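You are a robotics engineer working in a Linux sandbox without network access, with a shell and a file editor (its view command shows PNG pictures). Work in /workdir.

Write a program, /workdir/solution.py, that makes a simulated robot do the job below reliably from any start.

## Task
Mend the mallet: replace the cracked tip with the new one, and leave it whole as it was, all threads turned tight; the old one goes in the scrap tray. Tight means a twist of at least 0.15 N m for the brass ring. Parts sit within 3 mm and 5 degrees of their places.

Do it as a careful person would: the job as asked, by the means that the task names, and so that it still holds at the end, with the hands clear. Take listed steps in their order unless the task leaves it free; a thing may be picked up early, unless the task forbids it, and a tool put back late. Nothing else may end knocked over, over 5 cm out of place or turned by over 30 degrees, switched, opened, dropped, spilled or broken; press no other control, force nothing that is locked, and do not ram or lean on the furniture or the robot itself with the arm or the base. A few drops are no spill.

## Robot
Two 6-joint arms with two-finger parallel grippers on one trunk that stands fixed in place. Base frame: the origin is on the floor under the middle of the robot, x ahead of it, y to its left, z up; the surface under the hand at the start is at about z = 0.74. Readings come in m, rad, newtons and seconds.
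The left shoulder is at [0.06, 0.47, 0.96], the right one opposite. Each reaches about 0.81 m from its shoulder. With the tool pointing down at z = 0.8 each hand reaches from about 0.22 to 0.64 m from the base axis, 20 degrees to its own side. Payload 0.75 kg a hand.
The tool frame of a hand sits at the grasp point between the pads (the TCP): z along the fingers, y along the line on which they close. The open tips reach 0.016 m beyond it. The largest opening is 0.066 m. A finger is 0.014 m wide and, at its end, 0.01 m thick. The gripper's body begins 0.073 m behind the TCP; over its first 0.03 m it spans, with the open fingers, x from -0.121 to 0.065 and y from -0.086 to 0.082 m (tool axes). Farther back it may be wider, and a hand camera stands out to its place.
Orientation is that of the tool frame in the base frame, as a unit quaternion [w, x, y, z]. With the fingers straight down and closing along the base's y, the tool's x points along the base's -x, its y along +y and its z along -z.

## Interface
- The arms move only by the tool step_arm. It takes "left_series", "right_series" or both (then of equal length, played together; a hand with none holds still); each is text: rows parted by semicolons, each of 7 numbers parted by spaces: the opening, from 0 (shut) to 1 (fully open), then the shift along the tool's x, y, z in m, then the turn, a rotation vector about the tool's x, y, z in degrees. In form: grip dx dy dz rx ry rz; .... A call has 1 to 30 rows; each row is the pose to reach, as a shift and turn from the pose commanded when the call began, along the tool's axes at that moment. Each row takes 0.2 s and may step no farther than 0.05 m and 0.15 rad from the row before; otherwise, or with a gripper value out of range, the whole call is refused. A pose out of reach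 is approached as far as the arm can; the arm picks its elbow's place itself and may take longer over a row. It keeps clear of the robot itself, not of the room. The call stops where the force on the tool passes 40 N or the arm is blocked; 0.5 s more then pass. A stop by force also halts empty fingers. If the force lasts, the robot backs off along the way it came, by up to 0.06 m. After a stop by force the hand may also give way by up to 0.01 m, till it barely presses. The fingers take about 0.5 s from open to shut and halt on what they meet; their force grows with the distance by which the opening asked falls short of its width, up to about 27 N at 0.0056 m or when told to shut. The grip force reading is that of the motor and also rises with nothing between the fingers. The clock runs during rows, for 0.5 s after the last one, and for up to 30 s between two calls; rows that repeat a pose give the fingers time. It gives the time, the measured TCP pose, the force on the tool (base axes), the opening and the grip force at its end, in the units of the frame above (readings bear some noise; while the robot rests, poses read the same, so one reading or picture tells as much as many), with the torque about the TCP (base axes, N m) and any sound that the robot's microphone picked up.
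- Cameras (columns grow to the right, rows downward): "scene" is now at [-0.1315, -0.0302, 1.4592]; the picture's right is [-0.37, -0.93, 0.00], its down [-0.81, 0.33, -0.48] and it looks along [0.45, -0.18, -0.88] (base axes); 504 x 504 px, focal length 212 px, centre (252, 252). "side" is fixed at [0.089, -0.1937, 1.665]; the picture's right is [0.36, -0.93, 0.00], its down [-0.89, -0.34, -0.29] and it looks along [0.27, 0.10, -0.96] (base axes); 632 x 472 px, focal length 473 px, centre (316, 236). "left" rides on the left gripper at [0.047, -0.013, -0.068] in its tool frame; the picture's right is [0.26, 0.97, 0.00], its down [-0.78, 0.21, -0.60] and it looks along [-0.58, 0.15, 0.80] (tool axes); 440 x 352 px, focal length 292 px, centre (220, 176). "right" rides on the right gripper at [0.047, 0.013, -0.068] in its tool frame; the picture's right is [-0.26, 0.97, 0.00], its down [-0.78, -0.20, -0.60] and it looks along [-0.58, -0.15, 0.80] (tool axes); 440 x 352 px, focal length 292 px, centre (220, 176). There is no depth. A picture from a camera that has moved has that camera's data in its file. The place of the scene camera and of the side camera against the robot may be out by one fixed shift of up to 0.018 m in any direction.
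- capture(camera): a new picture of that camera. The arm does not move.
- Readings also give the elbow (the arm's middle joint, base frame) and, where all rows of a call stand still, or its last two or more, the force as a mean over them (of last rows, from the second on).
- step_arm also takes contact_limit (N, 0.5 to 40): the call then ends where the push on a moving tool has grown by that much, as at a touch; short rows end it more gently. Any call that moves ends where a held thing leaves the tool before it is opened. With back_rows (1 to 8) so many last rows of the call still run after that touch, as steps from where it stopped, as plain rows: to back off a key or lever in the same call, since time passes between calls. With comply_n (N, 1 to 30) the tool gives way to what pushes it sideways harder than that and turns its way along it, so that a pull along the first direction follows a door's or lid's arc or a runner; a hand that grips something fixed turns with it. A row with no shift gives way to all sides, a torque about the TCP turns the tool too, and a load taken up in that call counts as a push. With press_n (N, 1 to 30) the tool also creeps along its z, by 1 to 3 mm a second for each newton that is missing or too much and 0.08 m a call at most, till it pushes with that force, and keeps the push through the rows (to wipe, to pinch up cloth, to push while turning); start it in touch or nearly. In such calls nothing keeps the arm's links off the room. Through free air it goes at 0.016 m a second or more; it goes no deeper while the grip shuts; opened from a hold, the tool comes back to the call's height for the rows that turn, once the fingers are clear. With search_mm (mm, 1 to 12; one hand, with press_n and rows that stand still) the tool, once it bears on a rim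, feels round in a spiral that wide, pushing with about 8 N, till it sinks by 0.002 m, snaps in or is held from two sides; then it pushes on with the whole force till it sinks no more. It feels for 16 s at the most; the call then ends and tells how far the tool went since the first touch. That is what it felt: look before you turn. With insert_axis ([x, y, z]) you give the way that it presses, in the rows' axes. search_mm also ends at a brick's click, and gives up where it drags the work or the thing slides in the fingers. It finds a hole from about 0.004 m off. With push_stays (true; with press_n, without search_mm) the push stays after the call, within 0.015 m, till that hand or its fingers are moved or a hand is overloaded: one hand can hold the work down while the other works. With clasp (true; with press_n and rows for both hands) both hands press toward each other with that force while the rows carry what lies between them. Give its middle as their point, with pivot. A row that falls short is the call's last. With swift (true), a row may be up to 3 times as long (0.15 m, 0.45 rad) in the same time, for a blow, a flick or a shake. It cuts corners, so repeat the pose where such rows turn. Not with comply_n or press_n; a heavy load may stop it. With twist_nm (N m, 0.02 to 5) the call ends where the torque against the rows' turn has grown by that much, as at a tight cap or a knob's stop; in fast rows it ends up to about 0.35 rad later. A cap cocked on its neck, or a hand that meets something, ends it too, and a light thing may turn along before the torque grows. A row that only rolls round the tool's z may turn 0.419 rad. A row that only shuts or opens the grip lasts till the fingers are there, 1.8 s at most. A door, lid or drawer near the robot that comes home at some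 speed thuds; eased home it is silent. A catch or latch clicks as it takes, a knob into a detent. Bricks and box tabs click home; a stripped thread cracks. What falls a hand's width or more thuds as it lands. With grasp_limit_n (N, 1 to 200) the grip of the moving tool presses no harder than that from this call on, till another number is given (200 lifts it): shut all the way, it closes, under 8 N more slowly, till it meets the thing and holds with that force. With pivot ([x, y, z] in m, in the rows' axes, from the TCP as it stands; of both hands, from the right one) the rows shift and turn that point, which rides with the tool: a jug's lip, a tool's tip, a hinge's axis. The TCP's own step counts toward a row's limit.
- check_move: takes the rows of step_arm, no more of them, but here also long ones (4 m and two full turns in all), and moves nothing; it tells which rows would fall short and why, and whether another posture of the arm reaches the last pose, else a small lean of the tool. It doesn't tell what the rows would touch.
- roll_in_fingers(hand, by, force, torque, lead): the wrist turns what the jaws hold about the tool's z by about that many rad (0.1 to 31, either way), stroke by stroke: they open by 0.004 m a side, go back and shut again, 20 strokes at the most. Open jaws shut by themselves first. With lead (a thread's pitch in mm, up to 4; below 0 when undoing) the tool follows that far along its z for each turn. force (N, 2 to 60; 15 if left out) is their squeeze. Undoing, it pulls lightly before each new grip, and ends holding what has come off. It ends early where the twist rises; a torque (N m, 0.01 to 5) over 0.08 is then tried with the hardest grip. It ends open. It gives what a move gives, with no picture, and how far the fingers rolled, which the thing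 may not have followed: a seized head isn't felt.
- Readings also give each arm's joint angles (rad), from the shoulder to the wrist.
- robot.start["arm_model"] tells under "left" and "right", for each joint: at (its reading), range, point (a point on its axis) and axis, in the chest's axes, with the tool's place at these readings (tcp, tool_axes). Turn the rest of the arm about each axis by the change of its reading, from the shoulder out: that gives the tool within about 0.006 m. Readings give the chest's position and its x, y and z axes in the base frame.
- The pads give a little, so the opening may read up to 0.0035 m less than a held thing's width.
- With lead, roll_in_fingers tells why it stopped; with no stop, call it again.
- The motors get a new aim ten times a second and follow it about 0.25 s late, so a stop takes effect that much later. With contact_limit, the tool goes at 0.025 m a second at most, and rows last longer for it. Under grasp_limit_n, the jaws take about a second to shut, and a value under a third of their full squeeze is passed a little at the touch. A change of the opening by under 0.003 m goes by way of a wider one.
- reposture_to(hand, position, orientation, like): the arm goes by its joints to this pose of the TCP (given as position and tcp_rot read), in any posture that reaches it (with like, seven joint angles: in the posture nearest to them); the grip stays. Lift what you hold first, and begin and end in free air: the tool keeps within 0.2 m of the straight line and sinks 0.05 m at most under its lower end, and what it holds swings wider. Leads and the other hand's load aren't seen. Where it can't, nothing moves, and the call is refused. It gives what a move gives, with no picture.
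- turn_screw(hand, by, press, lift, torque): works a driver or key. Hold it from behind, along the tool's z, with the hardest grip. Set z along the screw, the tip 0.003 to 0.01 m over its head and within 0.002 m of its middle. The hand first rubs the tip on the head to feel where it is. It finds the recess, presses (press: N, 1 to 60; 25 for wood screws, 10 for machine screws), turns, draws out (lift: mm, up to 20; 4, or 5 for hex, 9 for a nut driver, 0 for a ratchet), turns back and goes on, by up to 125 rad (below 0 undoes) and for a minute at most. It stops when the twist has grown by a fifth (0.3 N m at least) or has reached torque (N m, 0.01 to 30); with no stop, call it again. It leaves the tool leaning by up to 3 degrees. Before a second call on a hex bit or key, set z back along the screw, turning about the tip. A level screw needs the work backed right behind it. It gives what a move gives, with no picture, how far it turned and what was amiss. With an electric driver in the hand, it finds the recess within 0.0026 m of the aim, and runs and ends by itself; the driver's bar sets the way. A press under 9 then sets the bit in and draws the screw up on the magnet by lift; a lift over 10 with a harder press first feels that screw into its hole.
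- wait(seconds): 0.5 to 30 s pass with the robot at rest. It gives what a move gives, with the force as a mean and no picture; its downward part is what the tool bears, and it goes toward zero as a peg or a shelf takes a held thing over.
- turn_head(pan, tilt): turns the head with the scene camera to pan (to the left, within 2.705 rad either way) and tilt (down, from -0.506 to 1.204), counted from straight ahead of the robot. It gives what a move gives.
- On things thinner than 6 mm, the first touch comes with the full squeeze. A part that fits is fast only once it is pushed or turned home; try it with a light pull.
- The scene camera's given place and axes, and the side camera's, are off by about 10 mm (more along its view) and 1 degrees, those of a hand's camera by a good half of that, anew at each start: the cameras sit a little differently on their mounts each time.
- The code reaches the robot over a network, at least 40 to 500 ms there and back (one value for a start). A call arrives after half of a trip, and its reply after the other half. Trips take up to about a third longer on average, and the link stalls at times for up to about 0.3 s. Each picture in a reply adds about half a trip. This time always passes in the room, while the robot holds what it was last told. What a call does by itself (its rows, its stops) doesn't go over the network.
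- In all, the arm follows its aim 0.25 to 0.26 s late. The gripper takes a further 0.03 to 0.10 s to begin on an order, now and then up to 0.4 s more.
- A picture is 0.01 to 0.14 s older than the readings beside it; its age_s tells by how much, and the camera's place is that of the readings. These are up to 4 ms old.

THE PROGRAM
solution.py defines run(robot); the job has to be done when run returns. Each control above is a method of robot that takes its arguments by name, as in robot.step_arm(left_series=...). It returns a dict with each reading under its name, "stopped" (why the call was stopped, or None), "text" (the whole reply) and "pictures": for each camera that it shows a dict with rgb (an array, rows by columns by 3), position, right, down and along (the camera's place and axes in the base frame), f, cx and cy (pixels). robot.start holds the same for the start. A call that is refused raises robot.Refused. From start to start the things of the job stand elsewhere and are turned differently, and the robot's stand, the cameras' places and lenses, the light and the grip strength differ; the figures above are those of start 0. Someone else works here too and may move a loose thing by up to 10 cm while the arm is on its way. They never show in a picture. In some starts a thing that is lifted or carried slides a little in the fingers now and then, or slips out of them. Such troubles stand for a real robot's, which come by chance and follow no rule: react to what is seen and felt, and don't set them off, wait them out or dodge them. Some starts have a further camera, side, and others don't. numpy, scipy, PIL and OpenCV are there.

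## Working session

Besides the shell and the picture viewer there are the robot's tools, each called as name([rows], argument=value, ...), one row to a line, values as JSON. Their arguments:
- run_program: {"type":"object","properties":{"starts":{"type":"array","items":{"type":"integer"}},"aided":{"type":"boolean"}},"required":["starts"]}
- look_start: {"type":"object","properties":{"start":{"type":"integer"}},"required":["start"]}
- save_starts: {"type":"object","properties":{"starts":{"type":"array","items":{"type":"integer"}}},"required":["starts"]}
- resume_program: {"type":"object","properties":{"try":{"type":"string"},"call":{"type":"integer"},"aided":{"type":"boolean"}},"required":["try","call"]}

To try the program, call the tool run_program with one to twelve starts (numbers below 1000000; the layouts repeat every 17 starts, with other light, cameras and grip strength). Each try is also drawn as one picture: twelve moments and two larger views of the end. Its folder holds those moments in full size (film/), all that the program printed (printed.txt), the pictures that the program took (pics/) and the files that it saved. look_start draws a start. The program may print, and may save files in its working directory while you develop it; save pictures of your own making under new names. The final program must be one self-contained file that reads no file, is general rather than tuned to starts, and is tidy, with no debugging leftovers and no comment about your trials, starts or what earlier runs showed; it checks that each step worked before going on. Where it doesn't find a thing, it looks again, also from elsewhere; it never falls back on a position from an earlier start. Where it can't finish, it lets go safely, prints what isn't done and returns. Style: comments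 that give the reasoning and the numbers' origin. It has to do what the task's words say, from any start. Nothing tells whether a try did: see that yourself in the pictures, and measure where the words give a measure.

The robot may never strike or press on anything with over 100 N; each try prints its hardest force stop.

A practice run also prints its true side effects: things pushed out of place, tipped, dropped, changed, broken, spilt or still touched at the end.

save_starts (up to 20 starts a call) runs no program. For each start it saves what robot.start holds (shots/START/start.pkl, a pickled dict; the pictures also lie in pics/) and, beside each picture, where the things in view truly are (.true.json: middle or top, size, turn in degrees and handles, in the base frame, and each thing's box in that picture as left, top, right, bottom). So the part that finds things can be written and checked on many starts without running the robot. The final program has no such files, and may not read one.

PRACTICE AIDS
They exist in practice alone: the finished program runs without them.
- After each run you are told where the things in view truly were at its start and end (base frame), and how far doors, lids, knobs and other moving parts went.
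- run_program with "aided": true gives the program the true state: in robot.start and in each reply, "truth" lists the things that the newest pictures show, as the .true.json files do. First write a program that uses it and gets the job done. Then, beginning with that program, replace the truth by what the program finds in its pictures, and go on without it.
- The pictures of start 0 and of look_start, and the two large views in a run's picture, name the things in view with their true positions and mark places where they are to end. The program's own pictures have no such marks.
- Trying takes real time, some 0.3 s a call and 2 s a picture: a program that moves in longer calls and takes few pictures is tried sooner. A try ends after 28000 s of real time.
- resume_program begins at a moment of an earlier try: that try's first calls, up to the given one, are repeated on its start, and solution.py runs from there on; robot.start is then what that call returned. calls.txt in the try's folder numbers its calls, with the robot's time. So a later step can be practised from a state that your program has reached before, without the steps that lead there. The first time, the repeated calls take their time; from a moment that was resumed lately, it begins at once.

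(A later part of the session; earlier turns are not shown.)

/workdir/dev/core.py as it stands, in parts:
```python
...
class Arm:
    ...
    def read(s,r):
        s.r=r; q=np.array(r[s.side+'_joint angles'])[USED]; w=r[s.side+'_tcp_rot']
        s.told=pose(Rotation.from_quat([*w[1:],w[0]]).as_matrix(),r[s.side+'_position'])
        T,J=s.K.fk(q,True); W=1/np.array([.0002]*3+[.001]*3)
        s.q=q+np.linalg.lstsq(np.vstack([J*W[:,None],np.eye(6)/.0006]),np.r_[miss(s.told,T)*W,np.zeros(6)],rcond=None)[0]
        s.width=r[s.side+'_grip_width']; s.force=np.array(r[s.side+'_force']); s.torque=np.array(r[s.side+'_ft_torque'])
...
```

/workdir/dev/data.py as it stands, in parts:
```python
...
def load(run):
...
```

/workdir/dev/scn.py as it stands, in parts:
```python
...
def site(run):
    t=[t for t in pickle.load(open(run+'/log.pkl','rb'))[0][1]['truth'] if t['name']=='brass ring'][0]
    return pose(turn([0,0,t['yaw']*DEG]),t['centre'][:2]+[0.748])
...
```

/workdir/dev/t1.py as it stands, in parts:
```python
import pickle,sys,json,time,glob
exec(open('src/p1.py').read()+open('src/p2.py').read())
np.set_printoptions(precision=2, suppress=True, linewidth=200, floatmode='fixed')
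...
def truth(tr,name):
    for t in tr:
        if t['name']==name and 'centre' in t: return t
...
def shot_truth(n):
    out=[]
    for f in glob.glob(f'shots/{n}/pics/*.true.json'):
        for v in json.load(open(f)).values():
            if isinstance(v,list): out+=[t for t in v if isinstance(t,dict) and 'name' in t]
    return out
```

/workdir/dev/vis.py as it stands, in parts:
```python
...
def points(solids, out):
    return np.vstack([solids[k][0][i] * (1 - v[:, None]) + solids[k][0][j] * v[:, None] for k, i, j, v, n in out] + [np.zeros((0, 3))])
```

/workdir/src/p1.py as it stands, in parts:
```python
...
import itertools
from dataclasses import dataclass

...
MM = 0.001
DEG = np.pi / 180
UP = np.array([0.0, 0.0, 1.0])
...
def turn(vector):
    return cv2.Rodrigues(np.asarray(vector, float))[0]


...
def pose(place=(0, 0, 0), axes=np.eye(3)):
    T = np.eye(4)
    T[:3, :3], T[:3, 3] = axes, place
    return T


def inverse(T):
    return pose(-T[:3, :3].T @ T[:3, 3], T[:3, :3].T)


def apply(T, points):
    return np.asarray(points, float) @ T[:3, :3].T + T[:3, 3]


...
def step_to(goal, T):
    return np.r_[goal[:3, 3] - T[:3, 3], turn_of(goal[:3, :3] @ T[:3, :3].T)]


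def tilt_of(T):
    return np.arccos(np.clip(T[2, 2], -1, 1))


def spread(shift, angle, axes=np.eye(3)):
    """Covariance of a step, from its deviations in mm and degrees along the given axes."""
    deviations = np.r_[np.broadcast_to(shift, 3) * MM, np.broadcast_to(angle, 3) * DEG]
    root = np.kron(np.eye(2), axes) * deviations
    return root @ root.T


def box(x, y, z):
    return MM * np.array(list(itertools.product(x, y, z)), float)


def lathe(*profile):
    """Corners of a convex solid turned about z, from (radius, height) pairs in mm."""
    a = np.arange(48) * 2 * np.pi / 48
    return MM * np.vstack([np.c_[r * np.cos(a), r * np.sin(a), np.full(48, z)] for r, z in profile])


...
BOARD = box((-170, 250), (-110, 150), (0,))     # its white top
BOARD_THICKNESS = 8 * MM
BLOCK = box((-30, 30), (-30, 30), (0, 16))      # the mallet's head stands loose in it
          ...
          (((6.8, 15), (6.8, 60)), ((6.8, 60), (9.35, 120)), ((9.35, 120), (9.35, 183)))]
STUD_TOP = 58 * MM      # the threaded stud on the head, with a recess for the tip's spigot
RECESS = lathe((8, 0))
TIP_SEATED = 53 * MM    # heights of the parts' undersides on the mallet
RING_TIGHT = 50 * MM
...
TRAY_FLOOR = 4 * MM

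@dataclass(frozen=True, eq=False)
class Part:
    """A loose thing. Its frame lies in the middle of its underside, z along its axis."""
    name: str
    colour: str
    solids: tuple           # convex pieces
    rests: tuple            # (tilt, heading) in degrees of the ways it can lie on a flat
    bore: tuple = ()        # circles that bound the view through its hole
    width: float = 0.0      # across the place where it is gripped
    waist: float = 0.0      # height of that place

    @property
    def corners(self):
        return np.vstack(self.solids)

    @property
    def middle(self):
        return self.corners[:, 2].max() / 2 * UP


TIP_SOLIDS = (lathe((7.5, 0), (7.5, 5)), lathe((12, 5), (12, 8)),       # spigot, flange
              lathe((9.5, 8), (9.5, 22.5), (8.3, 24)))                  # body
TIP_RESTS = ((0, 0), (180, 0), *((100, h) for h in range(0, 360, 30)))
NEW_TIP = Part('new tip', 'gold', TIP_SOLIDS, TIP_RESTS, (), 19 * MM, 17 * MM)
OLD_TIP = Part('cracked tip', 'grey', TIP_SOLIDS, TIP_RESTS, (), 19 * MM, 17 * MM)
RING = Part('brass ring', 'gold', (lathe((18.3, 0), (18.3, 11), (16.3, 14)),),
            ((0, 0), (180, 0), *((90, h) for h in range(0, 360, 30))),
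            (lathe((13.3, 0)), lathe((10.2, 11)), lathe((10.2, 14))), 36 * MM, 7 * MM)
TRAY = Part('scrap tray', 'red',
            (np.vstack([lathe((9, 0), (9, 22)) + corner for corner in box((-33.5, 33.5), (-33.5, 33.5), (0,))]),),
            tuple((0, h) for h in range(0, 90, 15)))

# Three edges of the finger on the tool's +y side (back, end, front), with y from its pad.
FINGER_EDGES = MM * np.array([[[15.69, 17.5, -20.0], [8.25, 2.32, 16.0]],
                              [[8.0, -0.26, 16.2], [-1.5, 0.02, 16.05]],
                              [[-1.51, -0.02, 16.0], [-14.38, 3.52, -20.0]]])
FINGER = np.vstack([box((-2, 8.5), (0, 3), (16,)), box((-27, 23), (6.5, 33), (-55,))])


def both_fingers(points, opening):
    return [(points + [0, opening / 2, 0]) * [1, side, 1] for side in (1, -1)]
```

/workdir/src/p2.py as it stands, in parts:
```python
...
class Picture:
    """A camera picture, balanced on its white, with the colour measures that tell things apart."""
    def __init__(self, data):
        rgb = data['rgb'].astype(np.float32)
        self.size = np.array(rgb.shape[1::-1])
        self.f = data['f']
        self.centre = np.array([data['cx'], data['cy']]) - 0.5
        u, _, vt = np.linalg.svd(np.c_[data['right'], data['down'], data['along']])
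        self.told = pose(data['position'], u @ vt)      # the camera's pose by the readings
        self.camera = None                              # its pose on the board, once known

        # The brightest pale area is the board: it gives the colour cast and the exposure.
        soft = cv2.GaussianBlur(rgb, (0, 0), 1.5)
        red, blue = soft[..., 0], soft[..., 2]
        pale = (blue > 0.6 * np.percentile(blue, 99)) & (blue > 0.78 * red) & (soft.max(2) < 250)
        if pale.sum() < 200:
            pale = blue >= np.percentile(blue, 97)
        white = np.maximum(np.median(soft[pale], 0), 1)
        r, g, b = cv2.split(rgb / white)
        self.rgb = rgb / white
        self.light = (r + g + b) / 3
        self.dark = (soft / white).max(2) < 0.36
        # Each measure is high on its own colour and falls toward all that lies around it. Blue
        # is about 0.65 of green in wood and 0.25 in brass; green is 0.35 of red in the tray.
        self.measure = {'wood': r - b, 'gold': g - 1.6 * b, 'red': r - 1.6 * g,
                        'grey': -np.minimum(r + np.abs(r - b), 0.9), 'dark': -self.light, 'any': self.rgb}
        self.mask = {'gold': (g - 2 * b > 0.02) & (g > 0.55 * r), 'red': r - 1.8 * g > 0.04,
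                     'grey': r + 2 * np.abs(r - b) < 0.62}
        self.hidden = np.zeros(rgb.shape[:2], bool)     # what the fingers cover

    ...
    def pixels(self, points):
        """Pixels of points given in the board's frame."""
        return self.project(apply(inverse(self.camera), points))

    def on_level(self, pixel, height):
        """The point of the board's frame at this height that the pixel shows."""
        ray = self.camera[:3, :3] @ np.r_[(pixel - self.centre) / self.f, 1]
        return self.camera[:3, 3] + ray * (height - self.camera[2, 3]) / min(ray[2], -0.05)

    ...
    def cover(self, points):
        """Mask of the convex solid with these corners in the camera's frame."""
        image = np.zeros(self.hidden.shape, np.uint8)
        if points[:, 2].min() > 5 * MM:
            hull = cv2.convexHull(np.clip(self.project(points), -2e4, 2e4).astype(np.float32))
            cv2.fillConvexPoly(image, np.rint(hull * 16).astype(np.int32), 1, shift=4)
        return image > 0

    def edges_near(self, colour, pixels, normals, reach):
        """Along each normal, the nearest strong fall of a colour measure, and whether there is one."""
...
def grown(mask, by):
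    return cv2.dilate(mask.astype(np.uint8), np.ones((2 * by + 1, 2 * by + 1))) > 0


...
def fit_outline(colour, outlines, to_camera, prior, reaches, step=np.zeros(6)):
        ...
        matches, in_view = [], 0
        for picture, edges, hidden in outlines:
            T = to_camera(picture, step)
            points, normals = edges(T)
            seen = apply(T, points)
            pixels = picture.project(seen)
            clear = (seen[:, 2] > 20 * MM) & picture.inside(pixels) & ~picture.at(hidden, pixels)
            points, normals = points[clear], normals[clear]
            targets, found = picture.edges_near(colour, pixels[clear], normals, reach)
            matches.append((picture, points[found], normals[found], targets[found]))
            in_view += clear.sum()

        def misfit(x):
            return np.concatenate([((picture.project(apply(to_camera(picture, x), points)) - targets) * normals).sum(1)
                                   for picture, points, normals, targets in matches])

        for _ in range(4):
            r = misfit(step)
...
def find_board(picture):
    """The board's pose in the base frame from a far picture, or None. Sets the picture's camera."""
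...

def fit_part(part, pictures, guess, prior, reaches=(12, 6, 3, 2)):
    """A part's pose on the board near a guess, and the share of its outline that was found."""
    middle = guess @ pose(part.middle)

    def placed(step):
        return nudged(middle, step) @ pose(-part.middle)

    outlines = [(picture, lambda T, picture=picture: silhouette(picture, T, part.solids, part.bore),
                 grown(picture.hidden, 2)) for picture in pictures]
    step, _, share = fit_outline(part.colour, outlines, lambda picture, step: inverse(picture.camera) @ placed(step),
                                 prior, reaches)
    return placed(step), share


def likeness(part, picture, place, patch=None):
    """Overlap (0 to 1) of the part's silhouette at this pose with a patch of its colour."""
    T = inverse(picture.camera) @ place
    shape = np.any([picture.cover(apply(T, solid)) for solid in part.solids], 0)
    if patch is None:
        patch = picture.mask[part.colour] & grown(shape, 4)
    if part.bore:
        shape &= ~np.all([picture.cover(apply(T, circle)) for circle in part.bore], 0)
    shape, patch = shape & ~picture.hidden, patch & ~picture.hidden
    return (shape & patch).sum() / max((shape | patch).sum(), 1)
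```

```bash
cd /workdir; head -c 700 runs/015_start6/printed.txt; python3 - <<'E'
s=open('src/p1.py').read()
a=s.index("@dataclass(frozen=True"); b=s.index("# Three edges of the finger")
s=s[:a]+'''@dataclass(frozen=True, eq=False)
class Part:
    """A loose thing. Its frame lies in the middle of its underside, z along its axis."""
    name: str
    colour: str
    solids: tuple           # convex pieces
    rests: tuple            # (tilt, heading) in degrees of the ways it can lie on a flat
    bore: tuple = ()        # circles that bound the view through its hole
    width: float = 0.0      # across its waist, where it is gripped
    waist: float = 0.0      # height of that place
    aside: float = 0.0      # the tool's x at which it is gripped

    @property
    def corners(self):
        return np.vstack(self.solids)

    @property
    def middle(self):
        return self.corners[:, 2].max() / 2 * UP

    def resting(self, tilt, heading, spot):
        """Its pose when it rests on a flat with its middle over the spot."""
        axes = turn(heading * UP) @ turn([0, tilt, 0])
        return pose([*(spot - axes @ self.middle)[:2], spot[2] - (self.corners @ axes[2]).min()], axes)


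# A tip is a spigot, a flange and a body. It is gripped clear above the flange, in the middle of
# the pads; the ring is gripped on the wrist's axis, so that a roll of the wrist turns it.
TIP_SOLIDS = (lathe((7.5, 0), (7.5, 5)), lathe((12, 4.7), (12, 8)), lathe((9.5, 8), (9.5, 22.5), (8.4, 24)))
TIP_RESTS = ((0, 0), (180, 0), *((100, heading) for heading in range(0, 360, 30)))
NEW_TIP = Part('new tip', 'gold', TIP_SOLIDS, TIP_RESTS, (), 19 * MM, 17.5 * MM, 2.5 * MM)
OLD_TIP = replace(NEW_TIP, name='cracked tip', colour='grey')
RING = Part('brass ring', 'gold', (lathe((18.35, 0), (18.35, 11.6), (16.3, 14)),),
            ((0, 0), (180, 0), *((90, heading) for heading in range(0, 360, 30))),
            (lathe((13.3, 0)), lathe((10, 11)), lathe((10, 14))), 36 * MM, 8.5 * MM)
RING_ON = replace(RING, bore=())        # on the mallet, a tip fills its bore
TRAY = Part('scrap tray', 'red',
            (np.vstack([lathe((6, 0), (8.5, 21)) + corner for corner in box((-34.2, 34.2), (-34.2, 34.2), (0,))]),),
            tuple((0, heading) for heading in range(0, 90, 15)))
TRAY_WALLS = [box(x, y, (0, 22)) for side in ((-43, -39), (39, 43)) for x, y in ((side, (-43, 43)), ((-43, 43), side))]
RECESS = Part('recess', 'dark', (lathe((8.2, 0)),), ())     # in the stud's top, for the spigot

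'''+s[b:]
s=s.replace("from dataclasses import dataclass","from dataclasses import dataclass, replace")
s=s.replace("""STUD_TOP = 58 * MM      # the threaded stud on the head, with a recess for the tip's spigot
RECESS = lathe((8, 0))
""","""STUD_TOP = 58 * MM      # the threaded stud on the head
""")
s=s.replace('''def both_fingers(points, opening):
    return [(points + [0, opening / 2, 0]) * [1, side, 1] for side in (1, -1)]
''','''PAD_DEPTH = 9.5 * MM    # the tool's z at a gripped waist: 6.5 mm short of the fingers' ends
FULL_OPENING = 66 * MM
DECK = box((-300, 190), (-600, 600), (-500, -125))      # the robot's own, from its chest


def both_fingers(points, opening):
    return [(points + [0, opening / 2, 0]) * [1, side, 1] for side in (1, -1)]


def hand_points(opening):
    """Points on the fingers and on the gripper's body, with the sizes that the task gives."""
    end, root = box((-4, 10), (0, 10), (16,)), box((-27, 25), (5, 35), (-60,))
    finger = np.vstack([end + (root - end) * share for share in np.linspace(0, 1, 9)])
    body = box(np.linspace(-121, 65, 11), np.linspace(-86, 86, 9), (-73, -103))
    return np.vstack(both_fingers(finger, opening)), body


def pointing_down(place, heading, lean=0.0):
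    """A tool pose whose camera looks along the heading; a positive lean tips the fingers that way."""
    return pose(place, turn(heading * UP) @ turn([0, -lean, 0]) @ np.diag([-1.0, 1, -1]))


class Prism:
    """An upright obstacle: the smallest rectangle round some corners, as high as the highest."""

    def __init__(self, corners):
        self.centre, size, angle = cv2.minAreaRect(corners[:, :2].astype(np.float32))
        self.half, self.axes, self.top = np.array(size) / 2, turn(angle * DEG * UP)[:2, :2], corners[:, 2].max()

    def beside(self, points):
        over = np.abs((points[..., :2] - self.centre) @ self.axes) - self.half
        return np.linalg.norm(np.maximum(over, 0), axis=-1) + np.minimum(over.max(-1), 0)

    def distance(self, points):
        return np.maximum(self.beside(points), points[..., 2] - self.top)
''')
s=s.replace("box((-27, 23), (6.5, 33), (-55,))])\n\n\nPAD","box((-27, 23), (6.5, 33), (-55,))])\nPAD")
open('src/p1.py','w').write(s)

s=open('src/p2.py').read()
s=s.replace("""        r, g, b = cv2.split(rgb / white)
        self.rgb = rgb / white
""","""        rgb /= white
        r, g, b = cv2.split(rgb)
""").replace("'any': self.rgb}","'any': rgb}")
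s=s.replace("""        self.mask = {'gold': (g - 2 * b > 0.02) & (g > 0.55 * r), 'red': r - 1.8 * g > 0.04,
                     'grey': r + 2 * np.abs(r - b) < 0.62}
""","""        glare = (3 * g - 2 * r - 1.25 * b > 0.1) & (r - b > 0.3)        # on brass it is lemon
        self.mask = {'gold': (g - 2 * b > 0.02) & (g > 0.55 * r) | glare, 'red': r - 1.8 * g > 0.04,
                     'grey': r + 2 * np.abs(r - b) < 0.62}
        # Colours that a part may also show, though other things do too: brass mirrors the wood.
        self.loose_mask = {'gold': (r - b > 0.25 * r + 0.03) & (g > 0.5 * r), 'red': r - 1.4 * g > 0.02,
                           'grey': r + 2 * np.abs(r - b) < 0.8}
""")
s=s.replace("""            targets, found = picture.edges_near(colour, pixels[clear], normals, reach)
""","""            # Colour is more blurred than brightness, so the last round takes any contrast.
            targets, found = picture.edges_near(colour if reach >= 2 else 'any', pixels[clear], normals, reach)
""")
s=s.replace("reaches=(12, 6, 3, 2)):","reaches=(12, 6, 3, 1.5)):")
a=s.index("def likeness(")
s=s[:a]+'''def likeness(part, picture, place, patch=None):
    """Overlap (0 to 1) of the part's silhouette at this pose with a patch of its colour."""
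    T = inverse(picture.camera) @ place
    shape = np.any([picture.cover(apply(T, solid)) for solid in part.solids], 0)
    if patch is None:
        patch = picture.mask[part.colour] & grown(shape, 4)
    if part.bore:
        shape &= ~np.all([picture.cover(apply(T, circle)) for circle in part.bore], 0)
    coloured = shape & (patch | picture.loose_mask[part.colour]) & ~picture.hidden
    return coloured.sum() / max(((shape | patch) & ~picture.hidden).sum(), 1)


def sightings(part, picture, floor_at):
    """Poses near the board at which the part may rest, each with a score from 0 to 1, best first."""
    mask = (picture.mask[part.colour] & ~picture.hidden).astype(np.uint8)
    if part.colour == 'grey':       # parts it from the thin shadows that it touches
        mask = cv2.morphologyEx(mask, cv2.MORPH_OPEN, np.ones((5, 5)))
    count, labels, stats, centres = cv2.connectedComponentsWithStats(cv2.morphologyEx(mask, cv2.MORPH_CLOSE, np.ones((3, 3))))
    size, board, found = np.ptp(part.corners, axis=0).mean(), Prism(BOARD), []
    for blob in range(1, count):
        patch, trials = (labels == blob) & (mask > 0), []
        for level in (0.0, -BOARD_THICKNESS, TRAY_FLOOR, BLOCK[:, 2].max(), TIP_SEATED):
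            middle = picture.on_level(centres[blob], level + part.middle[2])
            area = (size * picture.f / np.linalg.norm(middle - picture.camera[:3, 3])) ** 2
            if abs(floor_at(middle) - level) > MM or board.beside(middle) > 0.12 or not 0.2 < stats[blob, 4] / area < 2.5:
                continue
            for tilt, heading in part.rests:
                place = part.resting(tilt * DEG, heading * DEG, np.r_[middle[:2], level])
                trials.append((likeness(part, picture, place, patch) + 0.05 * (tilt == 0), place))
        fits = []
        for score, place in sorted(trials, key=lambda trial: -trial[0])[:3]:
            if score > 0.35:
                place, share = fit_part(part, [picture], place, spread((10, 10, 1), (1, 1, 20)))
                fits.append((likeness(part, picture, place, patch) * np.sqrt(share), place))
        found += sorted(fits, key=lambda fit: -fit[0] - 0.05 * (tilt_of(fit[1]) < 10 * DEG))[:1]
    return sorted(found, key=lambda fit: -fit[0])


'''
open('src/p2.py','w').write(s)
E
cat > tmp/a.py <<'E'
exec(open('dev/t1.py').read())
for n in list(range(0,34))+[40,49,66]:
    st=pickle.load(open(f'shots/{n}/start.pkl','rb')); tr=shot_truth(n); t0=time.time()
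    ring=truth(tr,'brass ring'); site=pose(ring['centre'][:2]+[.748],turn(ring['yaw']*DEG*UP))
    pic=Picture(st['pictures']['scene']); B=find_board(pic)
    if B is None: print(n,'none'); continue
    e=step_to(B,site); out=''
    for part,nm in ((TRAY,'scrap tray'),(NEW_TIP,'tip')):
        S=sightings(part,pic,lambda p:0. if Prism(BOARD).beside(p)<0 else -.008); t=truth(tr,nm)
        out+=' | '+' '.join('%.2f:%.0f'%(s,1e3*np.linalg.norm((apply(site@P,part.middle)-t['centre'])[:2]) if t else -1) for s,P in S)
    print(n,'%.0f %.0f %.1f'%(e[0]*1e3,e[1]*1e3,e[5]/DEG),out,'%.1fs'%(time.time()-t0))
E
python3 tmp/a.py
```

```text
[[-3.05 -1.82  0.03 -3.05 -1.83 -3.05]
 [ 3.05  1.22  3.11  3.05  2.20  3.05]] ['stopped', 'text', 'time_s', 'chest position', 'chest axes', 'head pan, tilt', 'truth', 'pictures', 'arm_model']
{'stopped': None, 'text': 'every row is in reach', 'every row is in reach': '', 'truth': [{'name': 'tip', 'centre': [0.32, 0.079, 0.76], 'size': [0.024, 0.024, 0.024], 'yaw': 15.0, 'tilt': 0, 'foot_top_z': [0.748, 0.772]}, {'name': 'brass ring', 'centre': [0.276, 0.233, 0.805], 'size': [0.037, 0.037, 0.014], 'yaw': -45.0, 'tilt': 0, 'foot_top_z': [0.798, 0.812]}, {'name': 'cracked tip', 'centre': [0.276, 0.233, 0.813], 'size': [0.024, 0.024, 0.024], 'yaw': -45.0, 'tilt': 0, 'foot_top_z': [0.801, 0.825]0 10 -7 -0.2  | 0.87:1 | 0.80:1 0.80:197 1.0s
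1 -0 -8 0.7  | 0.74:1 | 0.84:83 0.80:0 0.52:326 0.45:255 0.39:331 1.8s
2 14 21 0.4  | 0.82:1 | 0.69:133 0.68:0 1.2s
3 -12 13 0.5  | 0.78:2 | 0.76:1 0.74:123 1.1s
4 4 -6 0.3  | 0.83:3 | 0.62:2 1.0s
5 -10 14 -0.6  | 0.91:1 | 0.73:0 0.66:48 1.0s
6 none
7 -12 -19 -0.0  | 0.88:1 | 0.85:151 0.77:1 0.76:397 0.39:421 0.25:396 0.23:410 1.8s
8 2 -16 -1.0  | 0.90:1 | 0.76:37 0.9s
9 -5 13 0.3  | 0.90:2 | 0.71:147 0.67:351 0.64:288 0.61:369 0.48:281 0.39:87 1.8s
10 11 13 1.4  | 0.87:2 | 0.82:0 0.80:264 0.66:409 0.64:86 0.46:375 0.44:239 2.0s
11 -10 -13 0.2  | 0.88:0 | 0.83:1 0.73:152 0.50:450 0.47:370 0.21:390 1.2s
12 -31 -4 0.4  | 0.86:1 | 0.89:1 0.83:210 0.74:111 0.42:290 0.30:344 1.6s
13 10 -7 0.1  | 0.82:1 | 0.84:2 1.0s
14 -12 -7 -0.2  | 0.83:3 | 0.86:266 0.80:104 0.76:1 0.30:361 1.2s
15 -5 6 0.4  | 0.86:2 | 0.90:2 0.83:173 0.74:274 0.31:56 1.3s
16 2 16 0.3  | 0.77:3 | 0.65:1 1.0s
17 6 -2 0.8  | 0.82:0 | 0.83:196 0.75:2 1.1s
18 24 -21 -0.7  | 0.69:2 | 0.88:1 0.77:86 1.1s
19 -30 7 -0.4  | 0.82:2 | 0.81:1 0.76:128 1.2s
20 -1 -9 0.1  | 0.80:1 | 0.75:123 0.73:1 1.2s
21 -11 -21 -0.2  | 0.88:1 | 0.80:0 0.70:65 1.2s
22 -10 20 0.6  | 0.93:1 | 0.86:1 0.72:360 0.72:50 0.49:265 0.32:323 1.8s
23 0 8 -0.5  | 0.43:4 | 0.86:2 0.58:163 1.0s
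24 -1 16 0.6  | 0.83:2 | 0.83:2 0.75:151 1.1s
25 18 -2 -0.6  | 0.91:1 | 0.71:37 0.54:224 0.28:288 1.2s
26 2 9 0.3  | 0.88:2 | 0.80:274 0.76:148 0.46:383 1.2s
27 19 -3 0.2  | 0.86:2 | 0.75:88 0.68:1 0.56:379 0.47:248 1.3s
28 10 -15 -0.1  | 0.88:1 | 0.84:1 0.73:151 1.4s
29 10 17 1.0  | 0.90:1 | 0.91:0 0.66:110 0.53:332 1.4s
30 -7 -1 -0.5  | 0.85:1 | 0.79:1 0.74:144 1.1s
31 -21 0 -0.1  | 0.88:2 | 0.85:272 0.75:1 0.73:104 0.48:283 0.44:101 1.7s
32 -0 2 -0.7  | 0.86:1 | 0.85:2 0.83:247 0.76:280 0.75:174 0.48:472 0.42:326 1.8s
33 -4 4 0.2  | 0.82:1 | 0.73:96 0.69:1 0.69:63 0.67:319 0.57:347 0.47:394 0.46:226 0.43:214 0.40:240 0.40:240 0.39:319 2.6s
40 20 -6 0.6  | 0.35:11 | 0.75:1 0.70:161 1.0s
49 -17 2 0.4  | 0.86:2 | 0.90:1 0.76:173 0.74:197 0.66:287 0.55:58 0.48:409 0.34:420 1.8s
66 -9 15 -0.4  | 0.84:2 | 0.97:2 0.78:266 0.76:172 1.1s
```

```bash
cd /workdir; ls; ls src dev runs; cat src/p1.py
```

```text
dev
pics
runs
shots
solution.py
src
start0
summ.py
tmp
dev:
core.py
data.py
e1.py
e2.py
e3.py
e4.py
e5.py
e6.py
e7.py
e8.py
e9.py
fing.py
fing2.py
kin.py
lib0.py
mont.py
off.py
ov.py
scn.py
t1.py
vis.py

runs:
002_start15
004_start0
005_start0
005_start1
005_start12
005_start3
005_start4
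005_start5
006_start0
006_start5
007_start0
008_start0
009_start0
010_start0
011_start0
012_start0
012_start5
013_start0
014_start0
015_start6

src:
p1.py
p2.py
"""Mend the mallet: unscrew the brass ring, put the cracked tip in the scrap tray, seat the new
tip and screw the ring tight over it.

The arms' readings are off by millimetres and degrees, and the parts fit within about 1 mm. So the
hand camera is tied to the fingers and to the work board by fitting their outlines, and all work
is planned in the board's frame: origin on the board under the mallet's head, x along the handle,
z up. Sizes are those of the things themselves, measured by their outlines in the hand camera.
"""
import itertools
from dataclasses import dataclass, replace

import cv2
import numpy as np
from scipy.spatial.transform import Rotation

MM = 0.001
DEG = np.pi / 180
UP = np.array([0.0, 0.0, 1.0])


class Setback(Exception):
    """A step did not work out; the job goes on from what a new look shows."""


# ------------------------------------------------------------------------------------ geometry

def turn(vector):
    return cv2.Rodrigues(np.asarray(vector, float))[0]


def turn_of(matrix):
    return Rotation.from_matrix(matrix[:3, :3]).as_rotvec()


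def pose(place=(0, 0, 0), axes=np.eye(3)):
    T = np.eye(4)
    T[:3, :3], T[:3, 3] = axes, place
    return T


def inverse(T):
    return pose(-T[:3, :3].T @ T[:3, 3], T[:3, :3].T)


def apply(T, points):
    return np.asarray(points, float) @ T[:3, :3].T + T[:3, 3]


def unit(vectors):
    return vectors / (np.linalg.norm(vectors, axis=-1, keepdims=True) + 1e-12)


def raised(T, by):
    return pose(T[:3, 3] + by * UP, T[:3, :3])


def nudged(T, step):
    """T shifted by step[:3] and turned about its own origin by step[3:], in the outer axes."""
    return pose(T[:3, 3] + step[:3], turn(step[3:]) @ T[:3, :3])


def step_to(goal, T):
    return np.r_[goal[:3, 3] - T[:3, 3], turn_of(goal[:3, :3] @ T[:3, :3].T)]


def tilt_of(T):
    return np.arccos(np.clip(T[2, 2], -1, 1))


def spread(shift, angle, axes=np.eye(3)):
    """Covariance of a step, from its deviations in mm and degrees along the given axes."""
    deviations = np.r_[np.broadcast_to(shift, 3) * MM, np.broadcast_to(angle, 3) * DEG]
    root = np.kron(np.eye(2), axes) * deviations
    return root @ root.T


def box(x, y, z):
    return MM * np.array(list(itertools.product(x, y, z)), float)


def lathe(*profile):
    """Corners of a convex solid turned about z, from (radius, height) pairs in mm."""
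    a = np.arange(48) * 2 * np.pi / 48
    return MM * np.vstack([np.c_[r * np.cos(a), r * np.sin(a), np.full(48, z)] for r, z in profile])


# ------------------------------------------------------------------------------- the things (mm)

TABLE_Z = 0.74                                  # from the task
BOARD = box((-170, 250), (-110, 150), (0,))     # its white top
BOARD_THICKNESS = 8 * MM
BLOCK = box((-30, 30), (-30, 30), (0, 16))      # the mallet's head stands loose in it
REST = [box((131.7, 155.8), y, (0, z)) for y, z in
        (((-21.9, 21.9), 20), ((10.5, 21.9), 41.3), ((-21.9, -10.5), 41.3))]
HEAD = lathe((15.8, 16), (15.3, 48), (13, 58))
HANDLE = [lathe(*piece)[:, [2, 0, 1]] + 30.2 * MM * UP for piece in
          (((6.8, 15), (6.8, 60)), ((6.8, 60), (9.35, 120)), ((9.35, 120), (9.35, 183)))]
STUD_TOP = 58 * MM      # the threaded stud on the head
TIP_SEATED = 53 * MM    # heights of the parts' undersides on the mallet
RING_TIGHT = 50 * MM
RING_FREE = 54.7 * MM   # three turns of thread higher
PITCH = 1.5 * MM
TRAY_FLOOR = 4 * MM


@dataclass(frozen=True, eq=False)
class Part:
    """A loose thing. Its frame lies in the middle of its underside, z along its axis."""
    name: str
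    colour: str
    solids: tuple           # convex pieces
    rests: tuple            # (tilt, heading) in degrees of the ways it can lie on a flat
    bore: tuple = ()        # circles that bound the view through its hole
    width: float = 0.0      # across its waist, where it is gripped
    waist: float = 0.0      # height of that place
    aside: float = 0.0      # the tool's x at which it is gripped

    @property
    def corners(self):
        return np.vstack(self.solids)

    @property
    def middle(self):
        return self.corners[:, 2].max() / 2 * UP

    def resting(self, tilt, heading, spot):
        """Its pose when it rests on a flat with its middle over the spot."""
        axes = turn(heading * UP) @ turn([0, tilt, 0])
        return pose([*(spot - axes @ self.middle)[:2], spot[2] - (self.corners @ axes[2]).min()], axes)


# A tip is a spigot, a flange and a body. It is gripped clear above the flange, in the middle of
# the pads; the ring is gripped on the wrist's axis, so that a roll of the wrist turns it.
TIP_SOLIDS = (lathe((7.5, 0), (7.5, 5)), lathe((12, 4.7), (12, 8)), lathe((9.5, 8), (9.5, 22.5), (8.4, 24)))
TIP_RESTS = ((0, 0), (180, 0), *((100, heading) for heading in range(0, 360, 30)))
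NEW_TIP = Part('new tip', 'gold', TIP_SOLIDS, TIP_RESTS, (), 19 * MM, 17.5 * MM, 2.5 * MM)
OLD_TIP = replace(NEW_TIP, name='cracked tip', colour='grey')
RING = Part('brass ring', 'gold', (lathe((18.35, 0), (18.35, 11.6), (16.3, 14)),),
            ((0, 0), (180, 0), *((90, heading) for heading in range(0, 360, 30))),
            (lathe((13.3, 0)), lathe((10, 11)), lathe((10, 14))), 36 * MM, 8.5 * MM)
RING_ON = replace(RING, bore=())        # on the mallet, a tip fills its bore
TRAY = Part('scrap tray', 'red',
            (np.vstack([lathe((6, 0), (8.5, 21)) + corner for corner in box((-34.2, 34.2), (-34.2, 34.2), (0,))]),),
            tuple((0, heading) for heading in range(0, 90, 15)))
TRAY_WALLS = [box(x, y, (0, 22)) for side in ((-43, -39), (39, 43)) for x, y in ((side, (-43, 43)), ((-43, 43), side))]
RECESS = Part('recess', 'dark', (lathe((8.2, 0)),), ())     # in the stud's top, for the spigot

# Three edges of the finger on the tool's +y side (back, end, front), with y from its pad.
FINGER_EDGES = MM * np.array([[[15.69, 17.5, -20.0], [8.25, 2.32, 16.0]],
                              [[8.0, -0.26, 16.2], [-1.5, 0.02, 16.05]],
                              [[-1.51, -0.02, 16.0], [-14.38, 3.52, -20.0]]])
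FINGER = np.vstack([box((-2, 8.5), (0, 3), (16,)), box((-27, 23), (6.5, 33), (-55,))])
PAD_DEPTH = 9.5 * MM    # the tool's z at a gripped waist: 6.5 mm short of the fingers' ends
FULL_OPENING = 66 * MM
DECK = box((-300, 190), (-600, 600), (-500, -125))      # the robot's own, from its chest


def both_fingers(points, opening):
    return [(points + [0, opening / 2, 0]) * [1, side, 1] for side in (1, -1)]


def hand_points(opening):
    """Points on the fingers and on the gripper's body, with the sizes that the task gives."""
    end, root = box((-4, 10), (0, 10), (16,)), box((-27, 25), (5, 35), (-60,))
    finger = np.vstack([end + (root - end) * share for share in np.linspace(0, 1, 9)])
    body = box(np.linspace(-121, 65, 11), np.linspace(-86, 86, 9), (-73, -103))
    return np.vstack(both_fingers(finger, opening)), body


def pointing_down(place, heading, lean=0.0):
    """A tool pose whose camera looks along the heading; a positive lean tips the fingers that way."""
    return pose(place, turn(heading * UP) @ turn([0, -lean, 0]) @ np.diag([-1.0, 1, -1]))


class Prism:
    """An upright obstacle: the smallest rectangle round some corners, as high as the highest."""

    def __init__(self, corners):
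        self.centre, size, angle = cv2.minAreaRect(corners[:, :2].astype(np.float32))
        self.half, self.axes, self.top = np.array(size) / 2, turn(angle * DEG * UP)[:2, :2], corners[:, 2].max()

    def beside(self, points):
        over = np.abs((points[..., :2] - self.centre) @ self.axes) - self.half
        return np.linalg.norm(np.maximum(over, 0), axis=-1) + np.minimum(over.max(-1), 0)

    def distance(self, points):
        return np.maximum(self.beside(points), points[..., 2] - self.top)
```

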